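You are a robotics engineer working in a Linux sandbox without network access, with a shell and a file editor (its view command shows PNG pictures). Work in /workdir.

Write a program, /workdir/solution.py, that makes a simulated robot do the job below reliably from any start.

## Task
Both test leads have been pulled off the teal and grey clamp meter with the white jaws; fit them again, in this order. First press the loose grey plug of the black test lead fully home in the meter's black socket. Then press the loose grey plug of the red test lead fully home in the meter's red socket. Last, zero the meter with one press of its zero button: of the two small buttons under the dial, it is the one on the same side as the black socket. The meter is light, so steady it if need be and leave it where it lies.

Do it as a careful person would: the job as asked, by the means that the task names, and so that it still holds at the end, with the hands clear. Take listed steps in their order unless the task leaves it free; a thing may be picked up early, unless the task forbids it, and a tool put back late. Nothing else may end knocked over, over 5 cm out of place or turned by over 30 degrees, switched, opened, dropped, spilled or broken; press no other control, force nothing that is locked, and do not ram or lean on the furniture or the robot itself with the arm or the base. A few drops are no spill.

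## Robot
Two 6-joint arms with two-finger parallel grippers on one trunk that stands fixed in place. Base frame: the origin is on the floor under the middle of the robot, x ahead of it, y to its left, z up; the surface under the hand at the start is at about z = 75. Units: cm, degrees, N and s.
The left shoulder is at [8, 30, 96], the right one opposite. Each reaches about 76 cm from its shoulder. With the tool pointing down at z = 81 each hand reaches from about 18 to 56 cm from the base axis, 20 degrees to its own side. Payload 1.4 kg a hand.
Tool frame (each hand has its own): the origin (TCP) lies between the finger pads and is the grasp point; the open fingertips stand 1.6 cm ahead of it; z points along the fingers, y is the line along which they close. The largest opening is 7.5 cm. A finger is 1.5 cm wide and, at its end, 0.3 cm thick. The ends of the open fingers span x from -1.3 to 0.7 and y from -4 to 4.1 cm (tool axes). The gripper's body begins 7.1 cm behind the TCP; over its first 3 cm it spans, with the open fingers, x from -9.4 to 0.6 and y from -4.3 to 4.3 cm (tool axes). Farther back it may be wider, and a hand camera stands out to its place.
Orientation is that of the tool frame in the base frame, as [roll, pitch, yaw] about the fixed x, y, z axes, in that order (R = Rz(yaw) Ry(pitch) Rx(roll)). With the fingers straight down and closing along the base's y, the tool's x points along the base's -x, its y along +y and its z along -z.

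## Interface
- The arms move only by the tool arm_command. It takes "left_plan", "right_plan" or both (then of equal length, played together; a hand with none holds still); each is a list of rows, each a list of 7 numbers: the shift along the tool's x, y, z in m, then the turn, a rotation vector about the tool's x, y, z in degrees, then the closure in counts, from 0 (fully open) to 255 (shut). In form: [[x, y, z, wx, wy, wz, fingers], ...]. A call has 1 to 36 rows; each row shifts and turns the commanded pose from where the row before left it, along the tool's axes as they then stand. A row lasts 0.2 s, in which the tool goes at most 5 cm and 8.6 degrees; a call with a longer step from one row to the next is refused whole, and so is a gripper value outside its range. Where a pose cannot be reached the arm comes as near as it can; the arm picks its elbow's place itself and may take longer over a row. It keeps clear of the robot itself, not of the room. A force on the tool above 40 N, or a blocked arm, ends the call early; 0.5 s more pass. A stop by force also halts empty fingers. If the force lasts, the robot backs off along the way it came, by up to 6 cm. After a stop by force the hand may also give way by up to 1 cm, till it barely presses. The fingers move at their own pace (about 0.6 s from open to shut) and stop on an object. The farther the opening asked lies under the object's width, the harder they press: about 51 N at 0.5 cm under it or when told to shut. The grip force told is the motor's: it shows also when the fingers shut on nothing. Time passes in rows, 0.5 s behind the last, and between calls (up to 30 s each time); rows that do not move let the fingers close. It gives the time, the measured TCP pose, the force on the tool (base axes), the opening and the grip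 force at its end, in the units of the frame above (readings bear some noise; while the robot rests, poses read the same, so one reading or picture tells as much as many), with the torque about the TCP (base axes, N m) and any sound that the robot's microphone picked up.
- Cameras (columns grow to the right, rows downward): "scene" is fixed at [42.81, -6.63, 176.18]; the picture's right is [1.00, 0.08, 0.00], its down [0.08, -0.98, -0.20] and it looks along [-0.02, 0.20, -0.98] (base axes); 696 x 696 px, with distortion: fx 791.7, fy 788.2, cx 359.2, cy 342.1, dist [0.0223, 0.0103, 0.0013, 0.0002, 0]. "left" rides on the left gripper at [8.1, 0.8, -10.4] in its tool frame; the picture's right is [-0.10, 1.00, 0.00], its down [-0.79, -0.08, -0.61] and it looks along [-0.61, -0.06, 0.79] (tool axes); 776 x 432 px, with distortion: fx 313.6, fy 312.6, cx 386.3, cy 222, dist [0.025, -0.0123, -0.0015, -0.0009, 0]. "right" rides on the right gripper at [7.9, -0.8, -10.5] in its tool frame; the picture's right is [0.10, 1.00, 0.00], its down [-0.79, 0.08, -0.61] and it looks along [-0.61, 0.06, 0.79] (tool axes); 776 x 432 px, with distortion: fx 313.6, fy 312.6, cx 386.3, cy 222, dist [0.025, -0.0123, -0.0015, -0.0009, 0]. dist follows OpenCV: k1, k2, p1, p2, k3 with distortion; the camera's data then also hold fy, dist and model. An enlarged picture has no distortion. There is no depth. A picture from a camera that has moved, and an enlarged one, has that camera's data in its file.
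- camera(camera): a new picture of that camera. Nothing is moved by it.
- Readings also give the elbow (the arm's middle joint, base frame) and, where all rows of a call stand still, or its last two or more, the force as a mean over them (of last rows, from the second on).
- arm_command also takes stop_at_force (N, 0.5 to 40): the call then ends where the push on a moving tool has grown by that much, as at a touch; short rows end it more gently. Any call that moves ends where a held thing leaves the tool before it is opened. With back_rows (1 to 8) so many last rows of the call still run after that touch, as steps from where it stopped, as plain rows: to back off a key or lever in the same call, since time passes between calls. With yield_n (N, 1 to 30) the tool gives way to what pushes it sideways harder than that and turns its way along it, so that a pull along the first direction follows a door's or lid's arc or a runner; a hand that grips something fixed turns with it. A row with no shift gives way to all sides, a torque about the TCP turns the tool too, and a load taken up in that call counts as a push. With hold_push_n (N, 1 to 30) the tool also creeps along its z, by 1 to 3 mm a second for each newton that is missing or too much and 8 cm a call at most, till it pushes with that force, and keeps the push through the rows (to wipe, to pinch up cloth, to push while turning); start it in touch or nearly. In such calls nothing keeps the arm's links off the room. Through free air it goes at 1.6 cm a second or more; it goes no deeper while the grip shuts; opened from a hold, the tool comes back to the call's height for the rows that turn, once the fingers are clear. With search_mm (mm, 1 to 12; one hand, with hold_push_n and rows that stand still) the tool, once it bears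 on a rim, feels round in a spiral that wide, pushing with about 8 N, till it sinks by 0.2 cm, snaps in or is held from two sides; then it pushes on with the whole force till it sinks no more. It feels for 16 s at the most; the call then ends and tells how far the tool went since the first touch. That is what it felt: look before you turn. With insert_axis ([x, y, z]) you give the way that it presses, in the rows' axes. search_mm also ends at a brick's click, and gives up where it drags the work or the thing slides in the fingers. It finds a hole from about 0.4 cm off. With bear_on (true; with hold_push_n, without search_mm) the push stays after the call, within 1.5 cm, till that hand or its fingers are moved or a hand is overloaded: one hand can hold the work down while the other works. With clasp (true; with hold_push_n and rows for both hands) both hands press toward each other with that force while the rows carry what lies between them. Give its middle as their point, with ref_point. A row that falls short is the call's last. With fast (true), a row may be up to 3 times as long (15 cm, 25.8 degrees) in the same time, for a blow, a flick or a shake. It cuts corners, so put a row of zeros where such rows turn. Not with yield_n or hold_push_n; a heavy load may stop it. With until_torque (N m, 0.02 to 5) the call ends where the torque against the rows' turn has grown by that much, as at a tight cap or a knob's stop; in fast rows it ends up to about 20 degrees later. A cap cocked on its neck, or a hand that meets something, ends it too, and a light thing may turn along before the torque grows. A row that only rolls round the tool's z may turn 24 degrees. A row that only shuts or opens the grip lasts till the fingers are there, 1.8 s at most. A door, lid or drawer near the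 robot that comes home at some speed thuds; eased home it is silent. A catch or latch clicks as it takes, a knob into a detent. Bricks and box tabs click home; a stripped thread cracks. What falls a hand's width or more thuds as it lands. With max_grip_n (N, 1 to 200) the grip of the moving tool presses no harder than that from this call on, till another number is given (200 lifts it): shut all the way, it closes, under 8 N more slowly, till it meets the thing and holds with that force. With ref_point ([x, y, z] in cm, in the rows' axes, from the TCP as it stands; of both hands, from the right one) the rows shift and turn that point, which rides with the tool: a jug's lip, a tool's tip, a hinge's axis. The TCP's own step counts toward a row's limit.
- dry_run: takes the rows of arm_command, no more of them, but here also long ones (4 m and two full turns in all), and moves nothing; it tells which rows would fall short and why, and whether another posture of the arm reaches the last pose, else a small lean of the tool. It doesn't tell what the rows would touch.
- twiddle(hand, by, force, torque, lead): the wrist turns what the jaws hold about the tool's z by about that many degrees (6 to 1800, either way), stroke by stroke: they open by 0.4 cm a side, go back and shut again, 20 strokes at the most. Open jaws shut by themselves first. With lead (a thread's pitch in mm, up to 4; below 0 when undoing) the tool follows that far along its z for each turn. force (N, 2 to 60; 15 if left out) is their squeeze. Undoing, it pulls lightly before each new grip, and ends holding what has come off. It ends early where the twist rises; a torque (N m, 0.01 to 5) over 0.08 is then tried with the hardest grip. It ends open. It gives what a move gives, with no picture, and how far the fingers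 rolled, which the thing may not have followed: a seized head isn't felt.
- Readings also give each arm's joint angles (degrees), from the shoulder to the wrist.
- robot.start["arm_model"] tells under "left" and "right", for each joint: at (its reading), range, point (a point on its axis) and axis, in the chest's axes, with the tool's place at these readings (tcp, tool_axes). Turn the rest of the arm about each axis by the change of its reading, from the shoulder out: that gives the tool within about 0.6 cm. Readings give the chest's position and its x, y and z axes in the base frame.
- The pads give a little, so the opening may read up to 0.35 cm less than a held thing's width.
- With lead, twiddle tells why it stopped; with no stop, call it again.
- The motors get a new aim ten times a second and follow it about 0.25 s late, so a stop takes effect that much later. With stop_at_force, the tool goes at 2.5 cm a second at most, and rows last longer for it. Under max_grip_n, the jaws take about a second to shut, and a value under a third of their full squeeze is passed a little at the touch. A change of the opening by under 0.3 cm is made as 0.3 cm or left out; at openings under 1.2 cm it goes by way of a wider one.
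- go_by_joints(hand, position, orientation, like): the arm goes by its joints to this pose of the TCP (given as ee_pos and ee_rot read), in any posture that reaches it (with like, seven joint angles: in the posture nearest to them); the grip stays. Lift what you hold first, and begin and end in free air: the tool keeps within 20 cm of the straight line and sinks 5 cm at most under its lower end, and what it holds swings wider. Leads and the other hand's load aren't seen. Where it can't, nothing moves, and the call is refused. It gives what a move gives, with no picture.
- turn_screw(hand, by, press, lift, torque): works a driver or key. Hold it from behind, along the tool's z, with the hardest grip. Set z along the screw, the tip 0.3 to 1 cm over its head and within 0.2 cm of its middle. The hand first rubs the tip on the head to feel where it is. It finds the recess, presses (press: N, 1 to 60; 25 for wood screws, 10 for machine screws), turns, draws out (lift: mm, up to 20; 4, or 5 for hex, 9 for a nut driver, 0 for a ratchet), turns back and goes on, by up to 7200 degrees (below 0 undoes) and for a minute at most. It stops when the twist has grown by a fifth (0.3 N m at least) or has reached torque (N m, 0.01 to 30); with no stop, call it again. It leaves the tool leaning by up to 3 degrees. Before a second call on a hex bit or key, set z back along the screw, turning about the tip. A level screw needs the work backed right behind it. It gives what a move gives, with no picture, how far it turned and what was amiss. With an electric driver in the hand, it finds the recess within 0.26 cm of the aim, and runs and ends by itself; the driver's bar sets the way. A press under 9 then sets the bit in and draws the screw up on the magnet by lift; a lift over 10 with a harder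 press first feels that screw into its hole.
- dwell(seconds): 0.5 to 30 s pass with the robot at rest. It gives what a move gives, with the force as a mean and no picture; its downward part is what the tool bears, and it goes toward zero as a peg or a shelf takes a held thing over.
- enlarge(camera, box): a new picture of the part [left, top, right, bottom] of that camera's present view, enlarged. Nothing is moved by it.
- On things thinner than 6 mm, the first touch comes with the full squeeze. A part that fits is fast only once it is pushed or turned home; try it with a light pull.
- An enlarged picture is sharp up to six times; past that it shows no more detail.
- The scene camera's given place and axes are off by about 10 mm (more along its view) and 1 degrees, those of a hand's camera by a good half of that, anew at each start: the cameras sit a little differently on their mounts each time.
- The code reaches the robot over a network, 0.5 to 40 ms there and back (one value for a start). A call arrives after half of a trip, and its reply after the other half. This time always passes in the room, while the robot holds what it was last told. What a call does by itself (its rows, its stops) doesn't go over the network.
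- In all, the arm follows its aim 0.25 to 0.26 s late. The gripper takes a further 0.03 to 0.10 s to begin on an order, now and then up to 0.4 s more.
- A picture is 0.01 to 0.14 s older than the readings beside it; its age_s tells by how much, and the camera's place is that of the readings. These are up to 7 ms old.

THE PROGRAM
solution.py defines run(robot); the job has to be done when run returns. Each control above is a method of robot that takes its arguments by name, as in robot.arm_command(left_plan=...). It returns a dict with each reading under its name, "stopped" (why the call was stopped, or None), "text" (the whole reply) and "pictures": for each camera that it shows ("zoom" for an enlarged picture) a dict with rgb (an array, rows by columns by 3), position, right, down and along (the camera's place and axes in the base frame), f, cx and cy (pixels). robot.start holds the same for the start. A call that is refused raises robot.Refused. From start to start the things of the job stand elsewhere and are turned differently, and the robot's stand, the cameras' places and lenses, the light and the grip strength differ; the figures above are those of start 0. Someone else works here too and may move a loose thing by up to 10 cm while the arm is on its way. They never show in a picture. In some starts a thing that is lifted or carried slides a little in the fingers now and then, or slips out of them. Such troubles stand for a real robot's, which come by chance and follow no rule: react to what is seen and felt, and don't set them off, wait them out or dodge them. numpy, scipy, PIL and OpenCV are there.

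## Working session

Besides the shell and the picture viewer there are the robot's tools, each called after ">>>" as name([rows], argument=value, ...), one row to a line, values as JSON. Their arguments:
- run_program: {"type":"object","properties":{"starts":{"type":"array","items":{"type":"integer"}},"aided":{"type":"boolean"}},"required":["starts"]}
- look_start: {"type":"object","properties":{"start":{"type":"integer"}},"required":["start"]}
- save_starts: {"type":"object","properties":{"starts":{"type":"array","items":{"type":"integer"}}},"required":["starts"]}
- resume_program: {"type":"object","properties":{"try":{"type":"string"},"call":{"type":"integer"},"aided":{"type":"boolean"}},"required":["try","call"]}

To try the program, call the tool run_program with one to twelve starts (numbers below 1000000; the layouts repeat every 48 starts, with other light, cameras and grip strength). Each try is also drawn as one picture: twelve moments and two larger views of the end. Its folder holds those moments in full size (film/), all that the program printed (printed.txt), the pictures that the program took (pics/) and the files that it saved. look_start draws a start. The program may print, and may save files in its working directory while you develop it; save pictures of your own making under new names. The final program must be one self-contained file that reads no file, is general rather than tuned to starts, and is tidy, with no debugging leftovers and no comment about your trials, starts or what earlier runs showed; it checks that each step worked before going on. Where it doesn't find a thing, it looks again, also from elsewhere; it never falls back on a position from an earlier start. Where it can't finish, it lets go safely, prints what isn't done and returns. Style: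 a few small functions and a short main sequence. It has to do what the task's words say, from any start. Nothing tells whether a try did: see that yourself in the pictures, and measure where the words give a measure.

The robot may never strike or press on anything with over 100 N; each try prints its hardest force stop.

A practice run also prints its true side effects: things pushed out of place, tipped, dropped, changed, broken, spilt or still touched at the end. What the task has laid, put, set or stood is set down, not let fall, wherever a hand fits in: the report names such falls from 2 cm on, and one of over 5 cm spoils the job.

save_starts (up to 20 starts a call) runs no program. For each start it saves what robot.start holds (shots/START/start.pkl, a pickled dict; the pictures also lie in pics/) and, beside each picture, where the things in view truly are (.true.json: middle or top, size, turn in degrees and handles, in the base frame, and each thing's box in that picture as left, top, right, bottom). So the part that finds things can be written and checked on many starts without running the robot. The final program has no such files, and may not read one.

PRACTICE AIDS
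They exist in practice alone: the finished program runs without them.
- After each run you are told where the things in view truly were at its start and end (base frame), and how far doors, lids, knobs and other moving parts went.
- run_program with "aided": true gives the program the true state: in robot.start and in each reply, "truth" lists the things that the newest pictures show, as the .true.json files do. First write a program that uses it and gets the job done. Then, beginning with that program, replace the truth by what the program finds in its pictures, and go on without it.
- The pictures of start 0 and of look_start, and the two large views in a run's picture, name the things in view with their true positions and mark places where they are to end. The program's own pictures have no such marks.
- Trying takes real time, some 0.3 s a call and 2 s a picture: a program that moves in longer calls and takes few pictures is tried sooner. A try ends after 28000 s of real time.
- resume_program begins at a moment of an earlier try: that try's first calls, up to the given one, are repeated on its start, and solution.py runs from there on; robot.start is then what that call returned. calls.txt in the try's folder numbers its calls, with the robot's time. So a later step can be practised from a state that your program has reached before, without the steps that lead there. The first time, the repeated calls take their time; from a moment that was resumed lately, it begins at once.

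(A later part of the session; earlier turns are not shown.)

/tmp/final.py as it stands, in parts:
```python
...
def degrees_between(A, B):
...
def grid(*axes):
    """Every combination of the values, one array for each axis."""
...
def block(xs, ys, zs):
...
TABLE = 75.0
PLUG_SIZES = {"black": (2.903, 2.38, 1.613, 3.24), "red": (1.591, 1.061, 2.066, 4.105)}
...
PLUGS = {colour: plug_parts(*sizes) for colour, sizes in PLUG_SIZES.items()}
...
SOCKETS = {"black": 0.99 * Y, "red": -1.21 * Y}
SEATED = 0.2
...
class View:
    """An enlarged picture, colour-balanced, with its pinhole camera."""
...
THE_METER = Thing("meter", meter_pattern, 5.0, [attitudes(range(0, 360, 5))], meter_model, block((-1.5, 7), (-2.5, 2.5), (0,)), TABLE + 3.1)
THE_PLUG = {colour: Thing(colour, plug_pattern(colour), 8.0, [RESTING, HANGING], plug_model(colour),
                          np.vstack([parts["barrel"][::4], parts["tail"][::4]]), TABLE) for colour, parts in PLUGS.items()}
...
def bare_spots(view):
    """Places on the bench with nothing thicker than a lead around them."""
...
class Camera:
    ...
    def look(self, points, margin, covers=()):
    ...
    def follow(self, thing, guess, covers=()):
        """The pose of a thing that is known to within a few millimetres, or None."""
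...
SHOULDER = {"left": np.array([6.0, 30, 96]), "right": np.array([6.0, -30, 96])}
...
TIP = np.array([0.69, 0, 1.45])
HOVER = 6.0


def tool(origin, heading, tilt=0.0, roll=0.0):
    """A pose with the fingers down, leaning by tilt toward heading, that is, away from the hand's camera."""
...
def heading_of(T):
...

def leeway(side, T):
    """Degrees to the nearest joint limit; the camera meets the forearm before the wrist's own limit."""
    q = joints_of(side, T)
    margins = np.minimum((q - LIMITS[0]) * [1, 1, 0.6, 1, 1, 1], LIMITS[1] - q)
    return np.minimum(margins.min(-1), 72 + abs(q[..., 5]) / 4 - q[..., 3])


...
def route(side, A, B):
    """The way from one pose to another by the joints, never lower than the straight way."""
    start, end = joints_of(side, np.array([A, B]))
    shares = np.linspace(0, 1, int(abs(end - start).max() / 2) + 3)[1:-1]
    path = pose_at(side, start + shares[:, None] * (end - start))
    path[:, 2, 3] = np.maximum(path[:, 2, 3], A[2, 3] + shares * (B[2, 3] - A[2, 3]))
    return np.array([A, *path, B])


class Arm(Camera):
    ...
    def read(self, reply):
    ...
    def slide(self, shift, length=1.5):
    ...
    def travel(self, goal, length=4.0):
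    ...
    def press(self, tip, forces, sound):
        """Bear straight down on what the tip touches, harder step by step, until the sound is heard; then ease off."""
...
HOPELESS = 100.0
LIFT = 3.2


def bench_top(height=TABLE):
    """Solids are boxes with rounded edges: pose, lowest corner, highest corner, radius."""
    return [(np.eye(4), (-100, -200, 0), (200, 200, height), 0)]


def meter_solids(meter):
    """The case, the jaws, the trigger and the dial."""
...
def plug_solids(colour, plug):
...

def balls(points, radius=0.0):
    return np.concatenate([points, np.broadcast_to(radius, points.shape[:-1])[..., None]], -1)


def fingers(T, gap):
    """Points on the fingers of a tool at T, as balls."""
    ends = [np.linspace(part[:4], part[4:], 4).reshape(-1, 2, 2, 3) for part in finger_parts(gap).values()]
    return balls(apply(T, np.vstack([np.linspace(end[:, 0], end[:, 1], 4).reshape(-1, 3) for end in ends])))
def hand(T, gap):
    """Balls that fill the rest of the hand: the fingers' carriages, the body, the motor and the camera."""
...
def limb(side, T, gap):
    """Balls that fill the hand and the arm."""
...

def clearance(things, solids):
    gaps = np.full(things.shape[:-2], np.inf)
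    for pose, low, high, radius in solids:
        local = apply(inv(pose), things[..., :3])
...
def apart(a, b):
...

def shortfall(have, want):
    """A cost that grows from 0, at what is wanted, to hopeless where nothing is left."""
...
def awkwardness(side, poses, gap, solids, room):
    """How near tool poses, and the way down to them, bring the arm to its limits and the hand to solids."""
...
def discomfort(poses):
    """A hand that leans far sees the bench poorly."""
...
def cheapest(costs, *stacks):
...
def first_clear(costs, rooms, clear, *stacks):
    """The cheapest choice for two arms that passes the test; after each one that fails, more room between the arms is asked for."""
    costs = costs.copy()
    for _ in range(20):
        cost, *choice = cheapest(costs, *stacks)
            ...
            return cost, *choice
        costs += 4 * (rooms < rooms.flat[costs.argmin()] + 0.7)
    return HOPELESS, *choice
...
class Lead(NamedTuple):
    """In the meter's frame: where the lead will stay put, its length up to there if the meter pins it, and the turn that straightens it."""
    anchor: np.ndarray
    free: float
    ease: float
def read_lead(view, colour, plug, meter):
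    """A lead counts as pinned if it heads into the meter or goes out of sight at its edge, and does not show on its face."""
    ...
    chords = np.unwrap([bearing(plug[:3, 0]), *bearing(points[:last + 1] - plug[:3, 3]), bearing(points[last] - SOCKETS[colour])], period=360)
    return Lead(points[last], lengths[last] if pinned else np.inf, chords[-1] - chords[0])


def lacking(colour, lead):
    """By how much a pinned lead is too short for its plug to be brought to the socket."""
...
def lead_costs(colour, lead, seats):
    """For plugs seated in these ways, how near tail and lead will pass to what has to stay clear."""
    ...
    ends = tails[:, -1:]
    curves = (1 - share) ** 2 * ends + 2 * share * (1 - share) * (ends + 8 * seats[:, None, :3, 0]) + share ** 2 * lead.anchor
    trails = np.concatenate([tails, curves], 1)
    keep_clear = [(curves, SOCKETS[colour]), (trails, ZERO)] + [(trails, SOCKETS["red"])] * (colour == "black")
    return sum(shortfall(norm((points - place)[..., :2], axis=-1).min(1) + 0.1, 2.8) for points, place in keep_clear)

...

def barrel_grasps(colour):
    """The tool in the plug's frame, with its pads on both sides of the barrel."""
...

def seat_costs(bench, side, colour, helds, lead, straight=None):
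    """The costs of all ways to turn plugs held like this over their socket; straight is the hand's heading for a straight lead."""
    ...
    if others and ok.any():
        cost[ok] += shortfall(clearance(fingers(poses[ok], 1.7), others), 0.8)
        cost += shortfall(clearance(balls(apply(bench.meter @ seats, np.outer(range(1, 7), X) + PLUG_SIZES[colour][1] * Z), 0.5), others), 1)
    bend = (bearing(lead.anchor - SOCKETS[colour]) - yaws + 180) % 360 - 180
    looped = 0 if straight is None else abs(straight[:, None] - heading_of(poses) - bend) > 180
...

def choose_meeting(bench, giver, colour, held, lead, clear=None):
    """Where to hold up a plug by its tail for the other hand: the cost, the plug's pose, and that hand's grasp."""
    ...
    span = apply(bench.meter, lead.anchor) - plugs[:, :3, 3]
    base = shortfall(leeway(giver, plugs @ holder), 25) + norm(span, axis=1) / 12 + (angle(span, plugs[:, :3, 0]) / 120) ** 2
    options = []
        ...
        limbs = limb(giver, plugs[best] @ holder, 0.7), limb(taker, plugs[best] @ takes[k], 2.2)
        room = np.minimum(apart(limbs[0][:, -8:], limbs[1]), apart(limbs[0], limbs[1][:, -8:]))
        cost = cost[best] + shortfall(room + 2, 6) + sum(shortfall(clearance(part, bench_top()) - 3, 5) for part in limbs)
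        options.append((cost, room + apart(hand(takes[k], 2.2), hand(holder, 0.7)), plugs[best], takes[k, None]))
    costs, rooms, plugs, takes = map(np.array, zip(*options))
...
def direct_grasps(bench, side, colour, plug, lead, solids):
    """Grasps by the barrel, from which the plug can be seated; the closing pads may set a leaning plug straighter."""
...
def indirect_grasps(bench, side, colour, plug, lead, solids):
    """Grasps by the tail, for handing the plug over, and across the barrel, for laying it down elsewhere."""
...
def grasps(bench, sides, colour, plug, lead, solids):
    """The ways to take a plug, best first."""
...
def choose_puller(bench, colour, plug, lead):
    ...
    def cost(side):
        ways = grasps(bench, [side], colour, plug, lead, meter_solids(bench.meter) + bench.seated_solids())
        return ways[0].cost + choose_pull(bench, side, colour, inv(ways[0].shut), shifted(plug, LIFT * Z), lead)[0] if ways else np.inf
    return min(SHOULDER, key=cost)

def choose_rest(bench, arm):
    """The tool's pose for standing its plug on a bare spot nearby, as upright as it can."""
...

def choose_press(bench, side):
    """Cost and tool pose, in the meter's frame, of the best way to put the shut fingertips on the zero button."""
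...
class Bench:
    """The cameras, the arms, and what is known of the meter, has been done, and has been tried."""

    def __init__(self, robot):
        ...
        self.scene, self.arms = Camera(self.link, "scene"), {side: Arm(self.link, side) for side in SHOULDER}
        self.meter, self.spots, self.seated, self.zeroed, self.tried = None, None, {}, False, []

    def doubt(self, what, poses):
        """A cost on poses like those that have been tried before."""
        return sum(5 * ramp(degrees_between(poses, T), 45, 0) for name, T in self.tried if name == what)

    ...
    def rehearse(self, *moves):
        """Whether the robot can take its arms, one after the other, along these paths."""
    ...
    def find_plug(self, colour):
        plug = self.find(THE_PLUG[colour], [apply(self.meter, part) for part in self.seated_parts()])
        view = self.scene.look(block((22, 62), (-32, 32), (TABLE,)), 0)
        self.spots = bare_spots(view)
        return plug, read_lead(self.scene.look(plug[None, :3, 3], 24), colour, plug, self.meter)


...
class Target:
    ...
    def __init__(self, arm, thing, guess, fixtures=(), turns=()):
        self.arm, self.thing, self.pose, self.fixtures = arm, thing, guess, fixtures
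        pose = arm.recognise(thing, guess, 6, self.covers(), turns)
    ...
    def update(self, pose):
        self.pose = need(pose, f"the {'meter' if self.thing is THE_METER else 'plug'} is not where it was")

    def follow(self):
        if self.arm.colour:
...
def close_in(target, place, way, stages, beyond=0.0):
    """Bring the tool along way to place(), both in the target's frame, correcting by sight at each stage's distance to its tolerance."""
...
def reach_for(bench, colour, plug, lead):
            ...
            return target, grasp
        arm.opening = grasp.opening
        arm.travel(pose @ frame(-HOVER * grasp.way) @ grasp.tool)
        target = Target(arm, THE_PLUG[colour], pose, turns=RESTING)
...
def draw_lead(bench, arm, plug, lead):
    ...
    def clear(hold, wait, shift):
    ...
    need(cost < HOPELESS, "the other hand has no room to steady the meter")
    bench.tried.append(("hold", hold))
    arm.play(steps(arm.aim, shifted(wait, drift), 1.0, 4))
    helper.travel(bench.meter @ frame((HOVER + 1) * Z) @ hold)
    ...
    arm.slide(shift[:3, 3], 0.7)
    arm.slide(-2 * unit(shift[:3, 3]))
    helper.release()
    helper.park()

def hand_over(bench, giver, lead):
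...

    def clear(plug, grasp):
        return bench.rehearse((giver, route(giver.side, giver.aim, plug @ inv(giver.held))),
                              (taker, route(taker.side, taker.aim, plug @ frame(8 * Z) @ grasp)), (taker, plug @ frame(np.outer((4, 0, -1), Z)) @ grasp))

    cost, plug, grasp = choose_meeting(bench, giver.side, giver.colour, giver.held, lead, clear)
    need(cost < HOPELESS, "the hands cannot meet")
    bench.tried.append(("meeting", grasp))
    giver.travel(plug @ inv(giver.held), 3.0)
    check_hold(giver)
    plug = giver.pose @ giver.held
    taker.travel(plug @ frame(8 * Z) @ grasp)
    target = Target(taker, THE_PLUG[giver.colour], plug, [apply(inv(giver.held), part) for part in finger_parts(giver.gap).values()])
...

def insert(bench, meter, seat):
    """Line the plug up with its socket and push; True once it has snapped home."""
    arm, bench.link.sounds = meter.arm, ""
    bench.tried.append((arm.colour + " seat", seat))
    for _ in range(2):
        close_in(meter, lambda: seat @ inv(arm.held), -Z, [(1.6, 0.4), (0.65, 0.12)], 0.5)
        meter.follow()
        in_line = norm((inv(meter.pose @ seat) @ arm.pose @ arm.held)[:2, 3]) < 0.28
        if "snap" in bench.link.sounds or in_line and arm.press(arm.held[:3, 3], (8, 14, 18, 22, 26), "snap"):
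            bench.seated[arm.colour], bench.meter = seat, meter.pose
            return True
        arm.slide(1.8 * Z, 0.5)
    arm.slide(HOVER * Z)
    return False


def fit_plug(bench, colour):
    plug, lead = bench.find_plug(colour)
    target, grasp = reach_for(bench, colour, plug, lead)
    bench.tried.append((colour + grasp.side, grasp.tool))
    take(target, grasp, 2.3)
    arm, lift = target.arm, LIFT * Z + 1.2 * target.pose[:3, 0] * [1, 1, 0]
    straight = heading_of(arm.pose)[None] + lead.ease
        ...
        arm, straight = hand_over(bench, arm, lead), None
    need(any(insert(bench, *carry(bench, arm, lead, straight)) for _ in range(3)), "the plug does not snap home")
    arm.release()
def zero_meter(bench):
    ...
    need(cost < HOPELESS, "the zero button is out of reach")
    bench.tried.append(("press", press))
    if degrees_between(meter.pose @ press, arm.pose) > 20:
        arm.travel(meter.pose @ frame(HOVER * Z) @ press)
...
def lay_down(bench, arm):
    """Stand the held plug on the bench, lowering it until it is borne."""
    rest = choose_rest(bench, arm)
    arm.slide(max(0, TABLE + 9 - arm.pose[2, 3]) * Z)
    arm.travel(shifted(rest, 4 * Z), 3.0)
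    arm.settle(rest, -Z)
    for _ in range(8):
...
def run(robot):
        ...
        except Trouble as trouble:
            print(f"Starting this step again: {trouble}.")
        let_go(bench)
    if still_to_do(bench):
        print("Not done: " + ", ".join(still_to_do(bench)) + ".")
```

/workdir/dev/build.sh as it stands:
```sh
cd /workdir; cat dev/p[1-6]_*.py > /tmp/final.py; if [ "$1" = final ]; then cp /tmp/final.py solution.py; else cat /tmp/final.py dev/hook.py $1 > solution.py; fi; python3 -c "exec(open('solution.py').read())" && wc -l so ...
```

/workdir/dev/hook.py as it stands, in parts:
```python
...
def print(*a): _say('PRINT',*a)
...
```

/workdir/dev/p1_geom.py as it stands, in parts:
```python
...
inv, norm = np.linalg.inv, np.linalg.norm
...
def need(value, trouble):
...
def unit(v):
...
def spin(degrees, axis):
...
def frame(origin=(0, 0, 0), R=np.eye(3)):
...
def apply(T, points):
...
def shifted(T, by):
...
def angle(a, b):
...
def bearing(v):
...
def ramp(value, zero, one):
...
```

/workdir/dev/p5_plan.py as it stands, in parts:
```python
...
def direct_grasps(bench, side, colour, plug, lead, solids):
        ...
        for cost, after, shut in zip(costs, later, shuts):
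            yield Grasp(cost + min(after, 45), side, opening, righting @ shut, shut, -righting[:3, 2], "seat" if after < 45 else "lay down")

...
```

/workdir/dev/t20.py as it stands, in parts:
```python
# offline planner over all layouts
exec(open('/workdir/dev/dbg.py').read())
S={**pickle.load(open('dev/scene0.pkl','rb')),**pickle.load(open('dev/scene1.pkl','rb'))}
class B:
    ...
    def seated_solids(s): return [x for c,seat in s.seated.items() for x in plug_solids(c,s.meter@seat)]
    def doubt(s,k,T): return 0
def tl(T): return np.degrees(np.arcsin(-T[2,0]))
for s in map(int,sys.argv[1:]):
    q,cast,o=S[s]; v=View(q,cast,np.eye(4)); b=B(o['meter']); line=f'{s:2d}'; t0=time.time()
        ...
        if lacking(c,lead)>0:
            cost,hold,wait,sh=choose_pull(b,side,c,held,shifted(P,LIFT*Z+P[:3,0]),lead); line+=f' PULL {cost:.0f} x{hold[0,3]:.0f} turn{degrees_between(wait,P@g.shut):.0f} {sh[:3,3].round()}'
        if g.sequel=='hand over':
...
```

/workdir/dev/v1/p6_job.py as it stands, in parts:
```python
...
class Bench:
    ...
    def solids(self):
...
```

```bash
cd /workdir; cat > dev/ed.py <<'EOF'
def sub(f,a,b):
    f='/workdir/dev/'+[n for n in __import__('os').listdir('/workdir/dev') if n.startswith(f) and n.endswith('.py')][0]
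    s=open(f).read(); assert s.count(a)==1,(f,s.count(a),a); open(f,'w').write(s.replace(a,b))
def cut(f,a,b,new=''):
    f='/workdir/dev/'+[n for n in __import__('os').listdir('/workdir/dev') if n.startswith(f) and n.endswith('.py')][0]
    s=open(f).read(); i=s.index(a); j=s.index(b,i) if b else len(s); open(f,'w').write(s[:i]+new+s[j:]); return s[i:j]
EOF
python3 - <<'EOF'
exec(open('/workdir/dev/ed.py').read())
a=cut('p5_','def balls(','def fingers(')
b=cut('p5_','def clearance(','def shortfall(')
b=b.replace('def clearance(things, solids):\n','def clearance(things, solids):\n    """The gap between balls and solids, which are boxes with rounded edges: pose, lowest corner, highest corner, radius."""\n')
sub('p5_','''    """Solids are boxes with rounded edges: pose, lowest corner, highest corner, radius."""\n''','')
s=open('/workdir/dev/p1_geom.py').read().rstrip()+'\n\n\n'+a+b.rstrip()+'\n'; open('/workdir/dev/p1_geom.py','w').write(s)
sub('p4_','HOVER = 6.0\n','''HOVER = 6.0
TRUNK = [(np.eye(4), (-50, -60, 0), (18, 60, 86.2), 0)] + [(frame(place), -96 * Z, 0 * Z, 8) for place in SHOULDER.values()]
''')
sub('p4_','''def leeway(side, T):
    """Degrees to the nearest joint limit; the camera meets the forearm before the wrist's own limit."""''','''def trunk_room(T):
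    return clearance(balls(apply(T, [(7.8, 0, -11), (-3.9, 0, -6.4), (-1.6, 0, -1.1)]), (1.5, 5.2, 2.6)), TRUNK)


def leeway(side, T):
    """Degrees to the nearest joint limit, or their like to the trunk; the camera meets the forearm before the wrist's own limit."""''')
sub('p4_','return np.minimum(margins.min(-1), 72 + abs(q[..., 5]) / 4 - q[..., 3])','return np.min([margins.min(-1), 72 + abs(q[..., 5]) / 4 - q[..., 3], 3 * trunk_room(T) - 3], 0)')
sub('p4_','''    return np.array([A, *path, B])''','''    path[:, 0, 3] += np.maximum(0, min(2.5, trunk_room(A), trunk_room(B)) - trunk_room(path))
    return np.array([A, *path, B])''')
sub('p4_','never lower than the straight way."""','clear of the trunk and never lower than the straight way."""')

sub('p5_','LIFT = 3.2\n','')
sub('p5_','''    """In the meter's frame: where the lead will stay put, its length up to there if the meter pins it, and the turn that straightens it."""
    anchor: np.ndarray
''','''    """In the meter's frame: where a lead stays put and where it heads for, its length up to there if pinned, and the turn that straightens it."""
    anchor: np.ndarray
    course: np.ndarray
''')
sub('p5_','''    return Lead(points[last], lengths[last] if pinned else np.inf, chords[-1] - chords[0])
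''','''    course = points[last] + 8 * pinned * unit(plug[:3, 3] - points[last]) * [1, 1, 0]
    return Lead(points[last], course, lengths[last] if pinned else np.inf, chords[-1] - chords[0])


def first_lift(plug, lead):
    """Up, and toward the lead; no farther than a short, pinned lead allows."""
    return min(3.2, 0.5 + 0.3 * lead.free) * Z + 1.2 * plug[:3, 0] * [1, 1, 0]
''')
sub('p5_','share ** 2 * lead.anchor','share ** 2 * lead.course')
sub('p5_','''    return sum(shortfall(norm((points - place)[..., :2], axis=-1).min(1) + 0.1, 2.8) for points, place in keep_clear)''',
'''    return 5 * ramp(seats[:, 0, 0], 0.1, 0.9) + sum(shortfall(norm((points - place)[..., :2], axis=-1).min(1) + 0.1, 3.2) for points, place in keep_clear)''')
sub('p5_','cost[ok] += shortfall(clearance(fingers(poses[ok], 1.7), others), 0.8)','cost[ok] += shortfall(clearance(fingers(poses[ok], 1.4), others) - 0.4, 0.6)')
sub('p5_','bend = (bearing(lead.anchor - SOCKETS[colour])','bend = (bearing(lead.course - SOCKETS[colour])')
sub('p5_','shifted(plug, LIFT * Z), lead)[0] if ways','shifted(plug, first_lift(plug, lead)), lead)[0] if ways')
sub('p5_','''        room = np.minimum(apart(limbs[0][:, -8:], limbs[1]), apart(limbs[0], limbs[1][:, -8:]))
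        cost = cost[best] + shortfall(room + 2, 6) + sum(shortfall(clearance(part, bench_top()) - 3, 5) for part in limbs)
        options.append((cost, room + apart(hand(takes[k], 2.2), hand(holder, 0.7)), plugs[best], takes[k, None]))''',
'''        ways_in = limb(taker, shifted(plugs[best] @ frame(8 * Z) @ takes[k], (5 * np.sign(SHOULDER[taker][1]) * Y + Z) * np.arange(3)[:, None, None]), 2.2)
        room = np.min([apart(limbs[0][:, -8:], limbs[1]), apart(limbs[0], limbs[1][:, -8:]), apart(limbs[0], ways_in).min(0) - 3], 0)
        cost = cost[best] + shortfall(room, 7) + sum(shortfall(clearance(part, bench_top()) - 3, 5) for part in limbs)
        options.append((cost, room, plugs[best], takes[k, None]))''')
sub('p5_','''    costs = costs.copy()
''','''    costs = costs + np.zeros_like(rooms)
''')
sub('p5_','''        costs += 4 * (rooms < rooms.flat[costs.argmin()] + 0.7)''','''        failed = costs.argmin()
        costs += 3 * (rooms < rooms.flat[failed] + 0.7) + 3 * (norm((stacks[-1] - choice[-1])[..., :3, 3], axis=-1) < 0.01)''')
sub('p5_','after each one that fails, more room between the arms is asked for.','those like one that fails, or with no more room, cost more.')
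sub('p5_','for _ in range(20):','for _ in range(30):')

sub('p6_','''        self.meter, self.spots, self.seated, self.zeroed, self.tried = None, None, {}, False, []
''','''        self.meter, self.spots, self.seated, self.zeroed, self.trying, self.failed = None, None, {}, False, {}, []
''')
sub('p6_','that have been tried before."""','that have failed."""')
sub('p6_','for name, T in self.tried if','for name, T in self.failed if')
sub('p6_','what is known of the meter, has been done, and has been tried','what is known of the meter, has been done, is being tried, and has failed')
sub('p6_','''self.arm, self.thing, self.pose, self.fixtures = arm, thing, guess, fixtures''','''self.arm, self.thing, self.pose, self.fixtures, self.keeps_twist = arm, thing, guess, fixtures, False''')
sub('p6_','''        self.pose = need(pose, f"the {'meter' if self.thing is THE_METER else 'plug'} is not where it was")
''','''        need(pose, f"the {'meter' if self.thing is THE_METER else 'plug'} is not where it was")
        self.pose = pose @ frame(R=spin(self.keeps_twist * bearing(pose[:3, :3].T @ self.pose[:3, 0]), Z))
''')
sub('p6_','''        arm.opening = grasp.opening
        arm.travel(pose''','''        arm.opening, bench.trying = grasp.opening, {colour + grasp.side: grasp.tool}
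        arm.travel(pose''')
sub('p6_','''    arm.opening = grasp.opening
    close_in''','''    arm.opening, target.keeps_twist = grasp.opening, by_barrel
    close_in''')
sub('p6_','''    bench.tried.append(("hold", hold))
''','''    bench.trying["hold"] = hold
''')
sub('p6_','''    bench.tried.append(("meeting", grasp))
''','''    bench.trying["meeting"] = plug
''')
sub('p5_',"+ (angle(span, plugs[:, :3, 0]) / 120) ** 2",'+ (angle(span, plugs[:, :3, 0]) / 120) ** 2 + bench.doubt("meeting", plugs)')
cut('p6_','    def clear(plug, grasp):','    cost, plug, grasp = choose_meeting','''    def clear(plug, grasp):
        way_in = route(taker.side, taker.aim, plug @ frame(8 * Z) @ grasp)
        return apart(limb(taker.side, way_in, 2.2), limb(giver.side, plug @ inv(giver.held), 0.7)).min() > 4 and bench.rehearse(
            (giver, route(giver.side, giver.aim, plug @ inv(giver.held))), (taker, way_in), (taker, plug @ frame(np.outer((4, 0, -1), Z)) @ grasp))

''')
sub('p6_','taker.travel(plug @ frame(8 * Z) @ grasp)','taker.travel(plug @ frame(8 * Z) @ grasp, 2.5)')
cut('p6_','def insert(','def fit_plug(','''def insert(bench, meter, seat):
    """Line the plug up with its socket and push, if need be a little nearer or farther than it looks; True once it has snapped home."""
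    arm, bench.link.sounds = meter.arm, ""
    sight = unit((inv(meter.pose) @ arm.fix @ arm.told)[:3, 3] - seat[:3, 3]) * [1, 1, 0]
    for offset in (0, 0.3, -0.3):
        place = shifted(seat, offset * sight)
        close_in(meter, lambda: place @ inv(arm.held), -Z, [(1.6, 0.4), (0.65, 0.12)], 0.5)
        meter.follow()
        in_line = norm((inv(meter.pose @ seat) @ arm.pose @ arm.held)[:2, 3]) < 0.28 + abs(offset)
        if "snap" in bench.link.sounds or in_line and arm.press(arm.held[:3, 3], (8, 14, 18, 22, 26), "snap"):
            bench.seated[arm.colour], bench.meter = seat, meter.pose
            return True
        arm.slide(1.8 * Z, 0.5)
    bench.failed.append((arm.colour + " seat", seat))
    arm.slide(HOVER * Z)
    return False


''')
sub('p6_','''    bench.tried.append((colour + grasp.side, grasp.tool))
''','')
sub('p6_','LIFT * Z + 1.2 * target.pose[:3, 0] * [1, 1, 0]','first_lift(target.pose, lead)')
sub('p6_','for _ in range(3)), "the plug does not snap home")','for _ in range(2)), "the plug does not snap home")')
sub('p6_','''    bench.tried.append(("press", press))
''','''    bench.trying = {"press": press}
''')
sub('p6_','''            print(f"Starting this step again: {trouble}.")
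''','''            print(f"Starting this step again: {trouble}.")
            bench.failed += bench.trying.items()
        bench.trying = {}
''')
sub('t20','shifted(P,LIFT*Z+P[:3,0])','shifted(P,first_lift(P,lead))')
EOF
sh dev/build.sh; (python3 dev/t20.py $(seq 0 2 47) > /tmp/o1 & python3 dev/t20.py $(seq 1 2 47) >/tmp/o2; wait) 2>&1 ; cat /tmp/o1 /tmp/o2 | sort -n | sed 's/ seat / S/g; s/  */ /g'| cut -c1-230
```

```text
1428 solution.py
 0 | b l0 e32 3 r St40 r0 S2 y84 t38 L0 | r l0 e-1 10 l St30 r0 S9 y180 t27 L0 | z 3 r t37 1s
 1 | b l80 e-6 21 r hand t28 r0 M9 f0 S3 y150 t43 L0 | r l40 e-13 30 r hand t9 r0 M18 f0 S9 y174 t47 L0 | z 0 l t13 11s
 2 | b l0 e162 PIN3/14 5 r St30 r0 PULL 6 x-0 turn36 [-16. 0. 11.] S5 y120 t30 L0 | r l0 e-5 4 l St-0 r0 S4 y-114 t2 L0 | z 1 r t28 6s
 3 | b l0 e-105 1 l St25 r0 S0 y150 t23 L0 | r l20 e-90 PIN14/0 31 r St20 r10 PULL 5 x-0 turn68 [-7. 1. 4.] S22 y-6 t17 L6 | z 1 r t27 11s
 4 | b l0 e6 1 l St15 r0 S1 y-174 t14 L1 | r l20 e168 18 r St-0 r20 S10 y-66 t0 L2 | z 1 r t24 5s
 5 | b l0 e-23 5 l St40 r0 S4 y126 t42 L0 | r l0 e45 12 r St35 r0 S8 y180 t34 L0 | z 5 l t52 0s
 6 | b l20 e-179 PIN21/-6 2 r St28 r0 S2 y-174 t29 L1 | r l20 e-26 11 l St15 r20 S4 y-84 t14 L0 | z 1 r t30 0s
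 7 | b l0 e-31 4 l St15 r0 S3 y-150 t23 L1 | r l60 e96 26 r hand t9 r0 M14 f1 S11 y126 t6 L0 | z 1 l t21 7s
 8 | b l0 e-73 7 r St-0 r0 S7 y-48 t1 L6 | r l0 e-68 11 r St45 r0 S10 y-138 t47 L0 | z 0 r t16 0s
 9 | b l0 e36 3 r St35 r0 S2 y180 t32 L0 | r l0 e-27 7 r St35 r0 S6 y-168 t32 L0 | z 5 r t47 0s
10 | b l0 e26 12 l St45 r0 S11 y-42 t46 L7 | r l0 e98 45 l lay t10 r0 S111 y84 t10 L0 | z 4 l t42 6s
11 | b l0 e36 12 l St35 r0 S11 y-42 t37 L7 | r l0 e75 8 r St45 r0 S6 y-126 t41 L0 | z 5 l t48 1s
12 | b l60 e40 26 r hand t-9 r0 M4 f1 S0 y102 t15 L0 | r l0 e10 7 r St25 r0 S7 y-174 t24 L0 | z 0 l t15 7s
13 | b l20 e107 PIN11/5 5 l St-0 r0 PULL 5 x1 turn54 [-9. 3. 3.] S5 y138 t1 L0 | r l0 e-129 5 l St15 r0 S5 y-90 t16 L0 | z 0 l t16 7s
14 | b l0 e102 4 r St15 r0 S4 y-144 t14 L2 | r l20 e-34 30 r hand t-9 r0 M17 f0 S12 y126 t40 L0 | z 0 l t15 7s
15 | b l0 e-69 4 r St35 r0 S3 y-162 t33 L1 | r l0 e84 21 r St45 r0 S19 y48 t41 L8 | z 11 r t46 7s
16 | b l40 e69 16 l St-0 r28 S5 y84 t-1 L0 | r l0 e30 8 l St30 r0 S5 y-90 t31 L0 | z 0 l t16 1s
17 | b l0 e-128 13 r St-0 r0 S11 y162 t2 L0 | r l0 e-175 PIN5/9 6 r St-0 r0 PULL 8 x-0 turn74 [-11. -4. 10.] S5 y-60 t-2 L3 | z 1 r t25 11s
18 | b l40 e17 16 l St0 r20 S2 y96 t-0 L0 | r l0 e58 13 l St30 r0 S12 y-84 t30 L4 | z 0 l t15 1s
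19 | b l40 e-63 12 r St20 r28 S1 y-174 t18 L1 | r l40 e152 22 l St20 r28 S8 y-168 t18 L0 | z 1 r t29 7s
20 | b l0 e94 8 r St45 r0 S6 y84 t45 L0 | r l0 e-43 15 r St40 r0 S13 y0 t38 L6 | z 8 r t39 1s
21 | b l20 e137 0 l St19 r0 S0 y126 t18 L0 | r l0 e-62 7 l St35 r0 S7 y180 t36 L0 | z 0 l t13 1s
22 | b l20 e32 5 l St-0 r0 S1 y132 t-0 L0 | r l20 e0 PIN16/1 6 r St10 r20 PULL 2 x4 turn12 [ 2. -9. 5.] S1 y-90 t11 L0 | z 0 l t16 7s
23 | b l0 e16 0 l St10 r0 S0 y84 t10 L0 | r l0 e89 6 l St30 r0 S5 y-90 t30 L0 | z 0 l t15 1s
24 | b l0 e-147 13 l St35 r0 S5 y138 t35 L0 | r l0 e-129 12 l St35 r0 S6 y180 t35 L0 | z 0 l t15 1s
25 | b l60 e-45 18 l hand t9 r0 M6 f0 S4 y84 t33 L0 | r l20 e-81 7 r St5 r20 S2 y-72 t7 L1 | z 0 r t13 7s
26 | b l0 e36 0 l St10 r0 S0 y90 t12 L0 | r l0 e-161 6 l St25 r0 S6 y174 t24 L0 | z 0 l t17 1s
27 | b l0 e77 PIN10/9 45 r lay t15 r0 PULL 2 x6 turn21 [ -4. -12. 5.] S113 y84 t17 L0 | r l20 e47 14 l St-0 r20 S9 y126 t-1 L0 | z 0 l t13 13s
28 | b l20 e98 5 r St0 r0 S1 y120 t4 L0 | r l20 e-130 PIN14/3 13 r St25 r20 PULL 4 x2 turn17 [-4. -5. 10.] S7 y174 t23 L0 | z 0 l t12 11s
29 | b l0 e76 5 r St35 r0 S3 y-168 t34 L1 | r l0 e-63 9 r St45 r0 S7 y-126 t40 L0 | z 6 r t46 1s
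30 | b l0 e21 6 l St35 r0 S5 y48 t33 L4 | r l0 e-96 8 l St25 r0 S8 y174 t25 L0 | z 0 l t19 1s
31 | b l20 e34 0 l St9 r0 S0 y84 t11 L0 | r l0 e0 4 l St10 r0 S4 y-96 t11 L0 | z 0 l t16 1s
32 | b l0 e-0 1 l St30 r0 S1 y114 t27 L0 | r l20 e-13 12 r St15 r20 S7 y-168 t14 L0 | z 0 r t18 1s
33 | b l60 e37 16 r hand t-9 r0 M3 f1 S0 y90 t15 L0 | r l0 e46 8 r St35 r0 S7 y180 t35 L0 | z 0 l t15 7s
34 | b l0 e-7 6 l St45 r0 S5 y180 t46 L0 | r l20 e57 17 r St45 r20 S10 y-138 t44 L0 | z 17 l t53 0s
35 | b l0 e18 0 r St15 r0 S0 y84 t14 L0 | r l0 e13 1 r St5 r0 S1 y-78 t6 L1 | z 1 r t24 1s
36 | b l20 e-129 3 l St33 r0 S3 y180 t37 L0 | r l0 e29 15 r St35 r0 S12 y-174 t33 L0 | z 1 l t26 1s
37 | b l0 e15 3 r St-0 r0 S1 y108 t-1 L0 | r l20 e-57 7 l St15 r20 S2 y-90 t16 L0 | z 0 r t14 1s
38 | b l20 e-66 2 r St14 r0 S2 y84 t16 L0 | r l80 e45 31 l hand t29 r0 M12 f0 S9 y168 t40 L0 | z 0 r t16 6s
39 | b l0 e-126 46 l lay t-0 r0 S110 y96 t2 L0 | r l0 e-163 23 l St20 r0 S19 y-6 t22 L7 | z 0 l t18 13s
40 | b l20 e130 PIN24/-10 24 l hand t-0 r0 M12 f0 S4 y72 t41 L1 | r l20 e70 20 l St45 r20 S14 y168 t44 L0 | z 3 l t34 12s
41 | b l0 e-62 PIN8/20 11 l St40 r0 PULL 8 x17 turn76 [ 7. 20. 15.] S9 y-42 t40 L7 | r l0 e61 45 r lay t10 r0 S112 y-84 t11 L0 | z 2 r t30 13s
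42 | b l0 e35 0 r St15 r0 S0 y90 t15 L0 | r l40 e44 27 r hand t9 r0 M15 f0 S10 y180 t45 L0 | z 0 r t20 7s
43 | b l0 e-5 2 l St30 r0 S2 y126 t32 L0 | r l0 e-165 2 r St10 r0 S2 y-90 t11 L0 | z 0 r t14 1s
44 | b l0 e-180 PIN14/1 12 l St45 r0 PULL 4 x-1 turn0 [-3. 3. 3.] S10 y-162 t46 L1 | r l20 e-38 50 r lay t10 r20 S110 y90 t9 L0 | z 1 r t29 12s
45 | b l0 e-145 17 r St25 r0 S8 y-120 t25 L4 | r l0 e-64 45 r lay t10 r0 S110 y108 t6 L0 | z 1 r t22 5s
46 | b l0 e77 1 l St25 r0 S1 y90 t25 L0 | r l0 e-68 9 l St40 r0 S8 y180 t41 L0 | z 0 l t20 1s
47 | b l0 e-28 2 r St25 r0 S1 y-168 t24 L1 | r l20 e23 50 l lay t-0 r20 S111 y-174 t-1 L0 | z 3 r t35 6s
```

```bash
cd /workdir; cat > dev/t26.py <<'EOF'
src=open('/workdir/dev/t20.py').read(); exec(src[:src.index('for s in map')])
for s in map(int,sys.argv[1:]):
    q,cast,o=S[s]; v=View(q,cast,np.eye(4)); b=B(o['meter']); print(s,'meter',b.meter[:2,3].round(),bearing(b.meter[:3,0]).round())
    for c in PLUGS:
        P=o[c].copy(); P[2,3]+=TABLE-apply(P,THE_PLUG[c].corners)[:,2].min(); lead=read_lead(v,c,P,b.meter); sol=meter_solids(b.meter)+b.seated_solids()
        G=grasps(b,list(SHOULDER),c,P,lead,sol); g=G[0]
        if g.sequel=='lay down' or g.cost>22:
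            print(' ',c,P[:2,3].round(),'tail',bearing(P[:3,0]).round(),'lean',angle(P[:3,2],Z).round(),'best',round(g.cost),g.sequel)
            for side in SHOULDER:
                shuts=barrel_grasps(c); C,seats=seat_costs(b,side,c,inv(shuts),lead)
                pick=np.min([np.array([x.cost for x in direct_grasps(b,side,c,P,lead,sol)]).reshape(4,-1)],1)[0]-np.minimum(seat_costs(b,side,c,inv(shuts),lead,heading_of(P@shuts)+lead.ease)[0].min(1),45)
                print('   ',side,'seat',C.min(1).clip(0,99).round().astype(int).tolist(),'\n         pick',pick.clip(0,99).round().astype(int).tolist())
                print('      ind',[(round(x.cost),x.sequel) for x in indirect_grasps(b,side,c,P,lead,sol)][:5])
        cost,seat=cheapest(*seat_costs(b,g.side,c,inv(g.shut)[None],lead,heading_of(P@g.shut)[None]+lead.ease)); b.seated[c]=seat
        if c=='black': print('  black seat',bearing(seat[:3,0]).round())
EOF
python3 dev/t26.py 10 39 41 44 45 47 27
```

```text
10 meter [65.  1.] -180.0
  black seat -42.0
  red [38.  2.] tail 90.0 lean 0.0 best 45 lay down
    left seat [99, 99, 99, 99, 99, 99, 99, 99, 99, 99, 99, 99, 99, 99, 99, 99, 99, 99, 99, 99] 
         pick [99, 99, 99, 99, 99, 99, 99, 99, 99, 99, 0, 0, 0, 0, 0, 0, 0, 1, 1, 2]
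      ind [(50, 'lay down'), (50, 'lay down'), (50, 'lay down'), (50, 'lay down'), (50, 'lay down')]
    right seat [99, 99, 99, 99, 99, 99, 99, 99, 99, 99, 99, 99, 99, 99, 99, 99, 99, 99, 99, 99] 
         pick [0, 0, 0, 0, 0, 0, 0, 1, 1, 2, 99, 99, 99, 99, 99, 99, 99, 99, 99, 99]
      ind [(50, 'lay down'), (50, 'lay down'), (50, 'lay down'), (50, 'lay down'), (50, 'lay down')]
39 meter [52.  1.] 126.0
  black [31.  4.] tail -15.0 lean 0.0 best 46 lay down
    left seat [99, 99, 99, 11, 2, 1, 2, 2, 3, 4, 99, 99, 99, 16, 3, 1, 1, 1, 2, 3] 
         pick [1, 3, 7, 99, 99, 99, 99, 99, 99, 99, 99, 99, 99, 99, 99, 99, 99, 99, 99, 99]
      ind [(50, 'lay down'), (50, 'lay down'), (50, 'lay down'), (50, 'lay down'), (50, 'lay down')]
    right seat [99, 99, 99, 99, 14, 7, 6, 6, 7, 7, 99, 99, 99, 99, 1, 0, 1, 1, 2, 3] 
         pick [1, 3, 7, 99, 99, 99, 99, 99, 99, 99, 3, 3, 5, 8, 99, 99, 99, 99, 99, 99]
      ind [(50, 'lay down'), (50, 'lay down'), (50, 'lay down'), (50, 'lay down'), (51, 'lay down')]
  black seat 96.0
  red [ 29. -12.] tail 15.0 lean 0.0 best 23 seat
    left seat [99, 99, 99, 99, 9, 7, 8, 8, 9, 10, 99, 99, 99, 99, 16, 15, 14, 14, 15, 16] 
         pick [4, 7, 99, 99, 99, 99, 99, 99, 99, 99, 6, 4, 2, 2, 3, 6, 10, 99, 99, 99]
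      ind [(50, 'lay down'), (50, 'lay down'), (51, 'lay down'), (51, 'lay down'), (51, 'lay down')]
    right seat [99, 99, 99, 99, 99, 23, 99, 99, 99, 99, 99, 99, 99, 99, 99, 99, 99, 99, 99, 99] 
         pick [4, 7, 99, 99, 99, 99, 99, 99, 99, 99, 99, 99, 99, 99, 99, 99, 99, 99, 99, 99]
      ind [(50, 'lay down'), (50, 'lay down'), (50, 'lay down'), (50, 'lay down'), (50, 'lay down')]
41 meter [60. -3.] 177.0
  black seat 66.0
44 meter [57. -8.] 88.0
  black seat 90.0
45 meter [54. -7.] 92.0
  black seat -120.0
  red [ 47. -17.] tail -90.0 lean 0.0 best 45 lay down
    left seat [99, 99, 99, 99, 99, 99, 99, 99, 99, 99, 99, 99, 99, 99, 99, 99, 99, 99, 99, 99] 
         pick [99, 99, 99, 99, 99, 99, 99, 99, 8, 2, 99, 99, 99, 99, 99, 99, 99, 99, 99, 99]
      ind [(50, 'lay down'), (51, 'lay down'), (51, 'lay down'), (52, 'lay down'), (56, 'lay down')]
    right seat [99, 99, 99, 99, 99, 99, 99, 99, 99, 99, 99, 99, 99, 99, 99, 99, 99, 99, 99, 99] 
         pick [0, 1, 2, 4, 7, 99, 99, 99, 99, 99, 0, 0, 0, 0, 0, 0, 0, 1, 1, 2]
      ind [(50, 'lay down'), (50, 'lay down'), (50, 'lay down'), (50, 'lay down'), (50, 'lay down')]
47 meter [57. -9.] 2.0
  black seat -168.0
  red [32. -3.] tail 180.0 lean 20.0 best 50 lay down
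    left seat [99, 99, 99, 99, 99, 99, 99, 99, 99, 99, 99, 99, 99, 99, 99, 99, 99, 99, 99, 99] 
         pick [99, 99, 99, 99, 99, 99, 99, 99, 99, 99, 5, 6, 9, 11, 15, 99, 99, 99, 99, 99]
      ind [(51, 'lay down'), (51, 'lay down'), (51, 'lay down'), (52, 'lay down'), (53, 'lay down')]
    right seat [99, 99, 99, 99, 99, 30, 28, 25, 23, 22, 99, 99, 99, 99, 99, 8, 8, 6, 4, 3] 
         pick [99, 99, 99, 99, 99, 99, 99, 99, 99, 99, 5, 6, 9, 11, 15, 99, 99, 99, 99, 99]
      ind [(51, 'lay down'), (51, 'lay down'), (51, 'lay down'), (51, 'lay down'), (52, 'lay down')]
27 meter [52. 20.] 152.0
  black seat 84.0
```

```bash
cd /workdir; python3 - <<'EOF'
exec(open('/workdir/dev/ed.py').read())
cut('p5_','def seat_costs(','def choose_meeting(','''def seat_reach(bench, side, poses):
    return awkwardness(side, bench.meter @ poses, 1.7, bench_top(bench.meter[2, 3] - 3.1) + meter_solids(bench.meter), 0.3) + discomfort(bench.meter @ poses)


def crowding(colour, poses, seats, others):
    """How near the fingers at these poses, and the tails of plugs in these seats, come to other solids."""
    tails = balls(apply(seats, np.outer(range(1, 7), X) + PLUG_SIZES[colour][1] * Z), 0.5)
    return shortfall(clearance(fingers(poses, 1.4), others) - 0.4, 0.6) + shortfall(clearance(tails, others), 1)


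def hindrance(bench):
    """For each way to turn the black plug in its socket, how much harder that makes it to seat the red one."""
    seats, total = SEATS["red"][::2], 0
    for tools in np.split(barrel_grasps("red"), 2):
        poses = seats @ tools[1::2, None]
        costs = np.min([seat_reach(bench, side, poses) for side in SHOULDER], 0) + 5 * ramp(seats[:, 0, 0], 0.1, 0.9)
        total += np.array([(costs + crowding("red", poses, seats, plug_solids("black", black))).min().clip(0, 30) / 2 for black in SEATS["black"]])
    return total - total.min()


def seat_costs(bench, side, colour, helds, lead, straight=None):
    """The costs of all ways to turn plugs held like this over their socket; straight is the hand's heading for a straight lead."""
    seats = SEATS[colour]
    poses = seats @ inv(helds)[:, None]
    cost = seat_reach(bench, side, poses) + lead_costs(colour, lead, seats) + bench.doubt(colour + " seat", seats)
    for other, seat in bench.seated.items():
        cost += crowding(colour, poses, seats, plug_solids(other, seat))
    bend = (bearing(lead.course - SOCKETS[colour]) - bearing(seats[:, :3, 0]) + 180) % 360 - 180
    looped = 0 if straight is None else abs(straight[:, None] - heading_of(bench.meter @ poses) - bend) > 180
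    return cost + 5 * (bend / 150) ** 2 + 3 * looped + (0 if bench.seated else bench.hindrance), seats


''')
sub('p5_','''def barrel_grasps(colour):''','''SEATS = {colour: frame(place + SEATED * Z, spin(np.arange(0, 360, 6), Z)) for colour, place in SOCKETS.items()}


def barrel_grasps(colour):''')
cut('p5_','def choose_rest(','def choose_press(','''def choose_rest(bench, arm, lead):
    """The tool's pose for standing its plug on a bare spot nearby, as upright as it can and handy for a new grasp."""
    here, anchor, takes = arm.pose @ arm.held, apply(bench.meter, lead.anchor), barrel_grasps(arm.colour)
    spots = bench.spots[np.argsort(norm(bench.spots - here[:3, 3], axis=1))[:80:2], None]
    poses = tool(spots, *grid(heading_of(arm.pose) + np.arange(-90, 91, 30), range(-15, 46, 10), range(-45, 46, 15))).reshape(-1, 4, 4)
    lowest = np.minimum(apply(poses @ arm.held, THE_PLUG[arm.colour].corners)[..., 2].min(-1), apply(poses, TIP)[..., 2] - 0.5)
    poses = shifted(poses, (TABLE + 1.5 - lowest)[..., None] * Z)
    plugs = poses @ arm.held
    cost = (angle(plugs[:, :3, 2], Z) / 6 + norm((plugs - here)[:, :2, 3], axis=1) / 4 + degrees_between(plugs, here) / 40 + bench.doubt("rest", poses)
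            + 5 * np.maximum(norm(plugs[:, :3, 3] - anchor, axis=1) - lead.free - 2, 0))
    best = np.argsort(cost + shortfall(leeway(arm.side, poses), 14))[:400]
    later = np.min([shortfall(leeway(side, plugs[best, None] @ takes) - 6, 14) + seat_costs(bench, side, arm.colour, inv(takes), lead)[0].min(1)
                    for side in SHOULDER], (0, 2))
    return cheapest(cost[best] + later.clip(0, 20) / 2 + awkwardness(arm.side, poses[best], 2, bench_top() + meter_solids(bench.meter), 1.5), poses[best])[1]


''')
sub('p6_','''        self.meter, self.spots, self.seated, self.zeroed, self.trying, self.failed = None, None, {}, False, {}, []
''','''        self.meter = self.spots = self.lead = self.hindrance = None
        self.seated, self.zeroed, self.trying, self.failed = {}, False, {}, []
''')
sub('p6_','''        view = self.scene.look(block((22, 62), (-32, 32), (TABLE,)), 0)
        self.spots = bare_spots(view)
        return plug, read_lead(self.scene.look(plug[None, :3, 3], 24), colour, plug, self.meter)
''','''        self.spots = bare_spots(self.scene.look(block((22, 62), (-32, 32), (TABLE,)), 0))
        self.lead = read_lead(self.scene.look(plug[None, :3, 3], 24), colour, plug, self.meter)
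        self.hindrance = hindrance(self) if colour == "black" else 0
        return plug, self.lead
''')
sub('p5_','(0 if bench.seated else bench.hindrance)','bench.hindrance')
sub('p6_','''    rest = choose_rest(bench, arm)
    arm.slide(max(0, TABLE + 9 - arm.pose[2, 3]) * Z)
    arm.travel(shifted(rest, 4 * Z), 3.0)
''','''    rest, rise = choose_rest(bench, arm, bench.lead), min(4, bench.lead.free / 4) * Z
    bench.failed.append(("rest", rest))
    arm.travel(shifted(rest, rise), 3.0)
''')
sub('p6_','''    arm.slide(-2 * unit(shift[:3, 3]))
''','''    arm.slide(-2 * unit(shift[:3, 3]))
    bench.lead = lead._replace(free=lead.free + lacking(arm.colour, lead))
''')
sub('t20',"lead=read_lead(v,c,P,b.meter)","lead=read_lead(v,c,P,b.meter); b.hindrance=hindrance(b) if c=='black' else 0")
EOF
sh dev/build.sh; (python3 dev/t20.py 10 39 41 44 3 8 20 > /tmp/o1 & python3 dev/t20.py 45 47 27 1 15 11 34 >/tmp/o2; wait) 2>&1 ; cat /tmp/o1 /tmp/o2 | sort -n | sed 's/ seat / S/g; s/  */ /g'| cut -c1-230
```

```text
1455 solution.py
 1 | b l80 e-6 21 r hand t28 r0 M9 f0 S3 y150 t43 L0 | r l40 e-13 30 r hand t9 r0 M18 f0 S9 y174 t47 L0 | z 0 l t13 10s
 3 | b l0 e-105 1 l St25 r0 S0 y150 t23 L0 | r l20 e-90 PIN14/0 31 r St20 r10 PULL 5 x-0 turn68 [-7. 1. 4.] S22 y-6 t17 L6 | z 1 r t27 14s
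 8 | b l0 e-73 7 r St-0 r0 S7 y162 t-2 L0 | r l0 e-68 2 r St30 r0 S1 y-90 t31 L0 | z 0 r t16 1s
10 | b l0 e26 17 l St45 r0 S16 y-18 t47 L10 | r l0 e98 15 l St45 r0 S13 y-54 t46 L3 | z 9 l t42 1s
11 | b l0 e36 14 l St35 r0 S13 y-36 t37 L7 | r l0 e75 6 r St45 r0 S4 y-120 t41 L0 | z 5 l t48 1s
15 | b l0 e-69 4 r St40 r0 S3 y180 t40 L0 | r l0 e84 16 r St35 r0 S15 y12 t34 L8 | z 11 r t44 1s
20 | b l0 e94 8 r St45 r0 S6 y84 t45 L0 | r l0 e-43 15 r St40 r0 S13 y0 t38 L6 | z 8 r t39 1s
27 | b l0 e77 PIN10/9 45 r lay t15 r0 PULL 2 x6 turn21 [ -4. -12. 5.] S113 y84 t17 L0 | r l20 e47 14 l St-0 r20 S9 y126 t-1 L0 | z 0 l t13 13s
34 | b l0 e-7 6 l St45 r0 S5 y168 t47 L0 | r l20 e57 17 r St45 r20 S10 y-138 t44 L0 | z 17 l t53 1s
39 | b l0 e-126 46 l lay t-0 r0 S110 y96 t2 L0 | r l0 e-163 23 l St20 r0 S19 y-6 t22 L7 | z 0 l t18 13s
41 | b l0 e-62 PIN8/20 18 l St40 r0 PULL 8 x17 turn76 [ 7. 20. 15.] S16 y-18 t40 L10 | r l0 e61 12 l St45 r0 S10 y-66 t44 L2 | z 9 r t30 7s
44 | b l0 e-180 PIN14/1 30 l St45 r0 PULL 4 x-1 turn0 [-3. 3. 3.] S28 y-162 t46 L1 | r l20 e-38 50 r lay t10 r20 S123 y120 t9 L0 | z 1 r t29 18s
45 | b l0 e-145 36 r St25 r0 S27 y-18 t19 L17 | r l0 e-64 10 r St40 r0 S9 y174 t35 L0 | z 8 r t24 7s
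47 | b l0 e-28 2 r St30 r0 S2 y168 t31 L0 | r l20 e23 50 l lay t-0 r20 S118 y126 t4 L0 | z 3 r t35 6s
```

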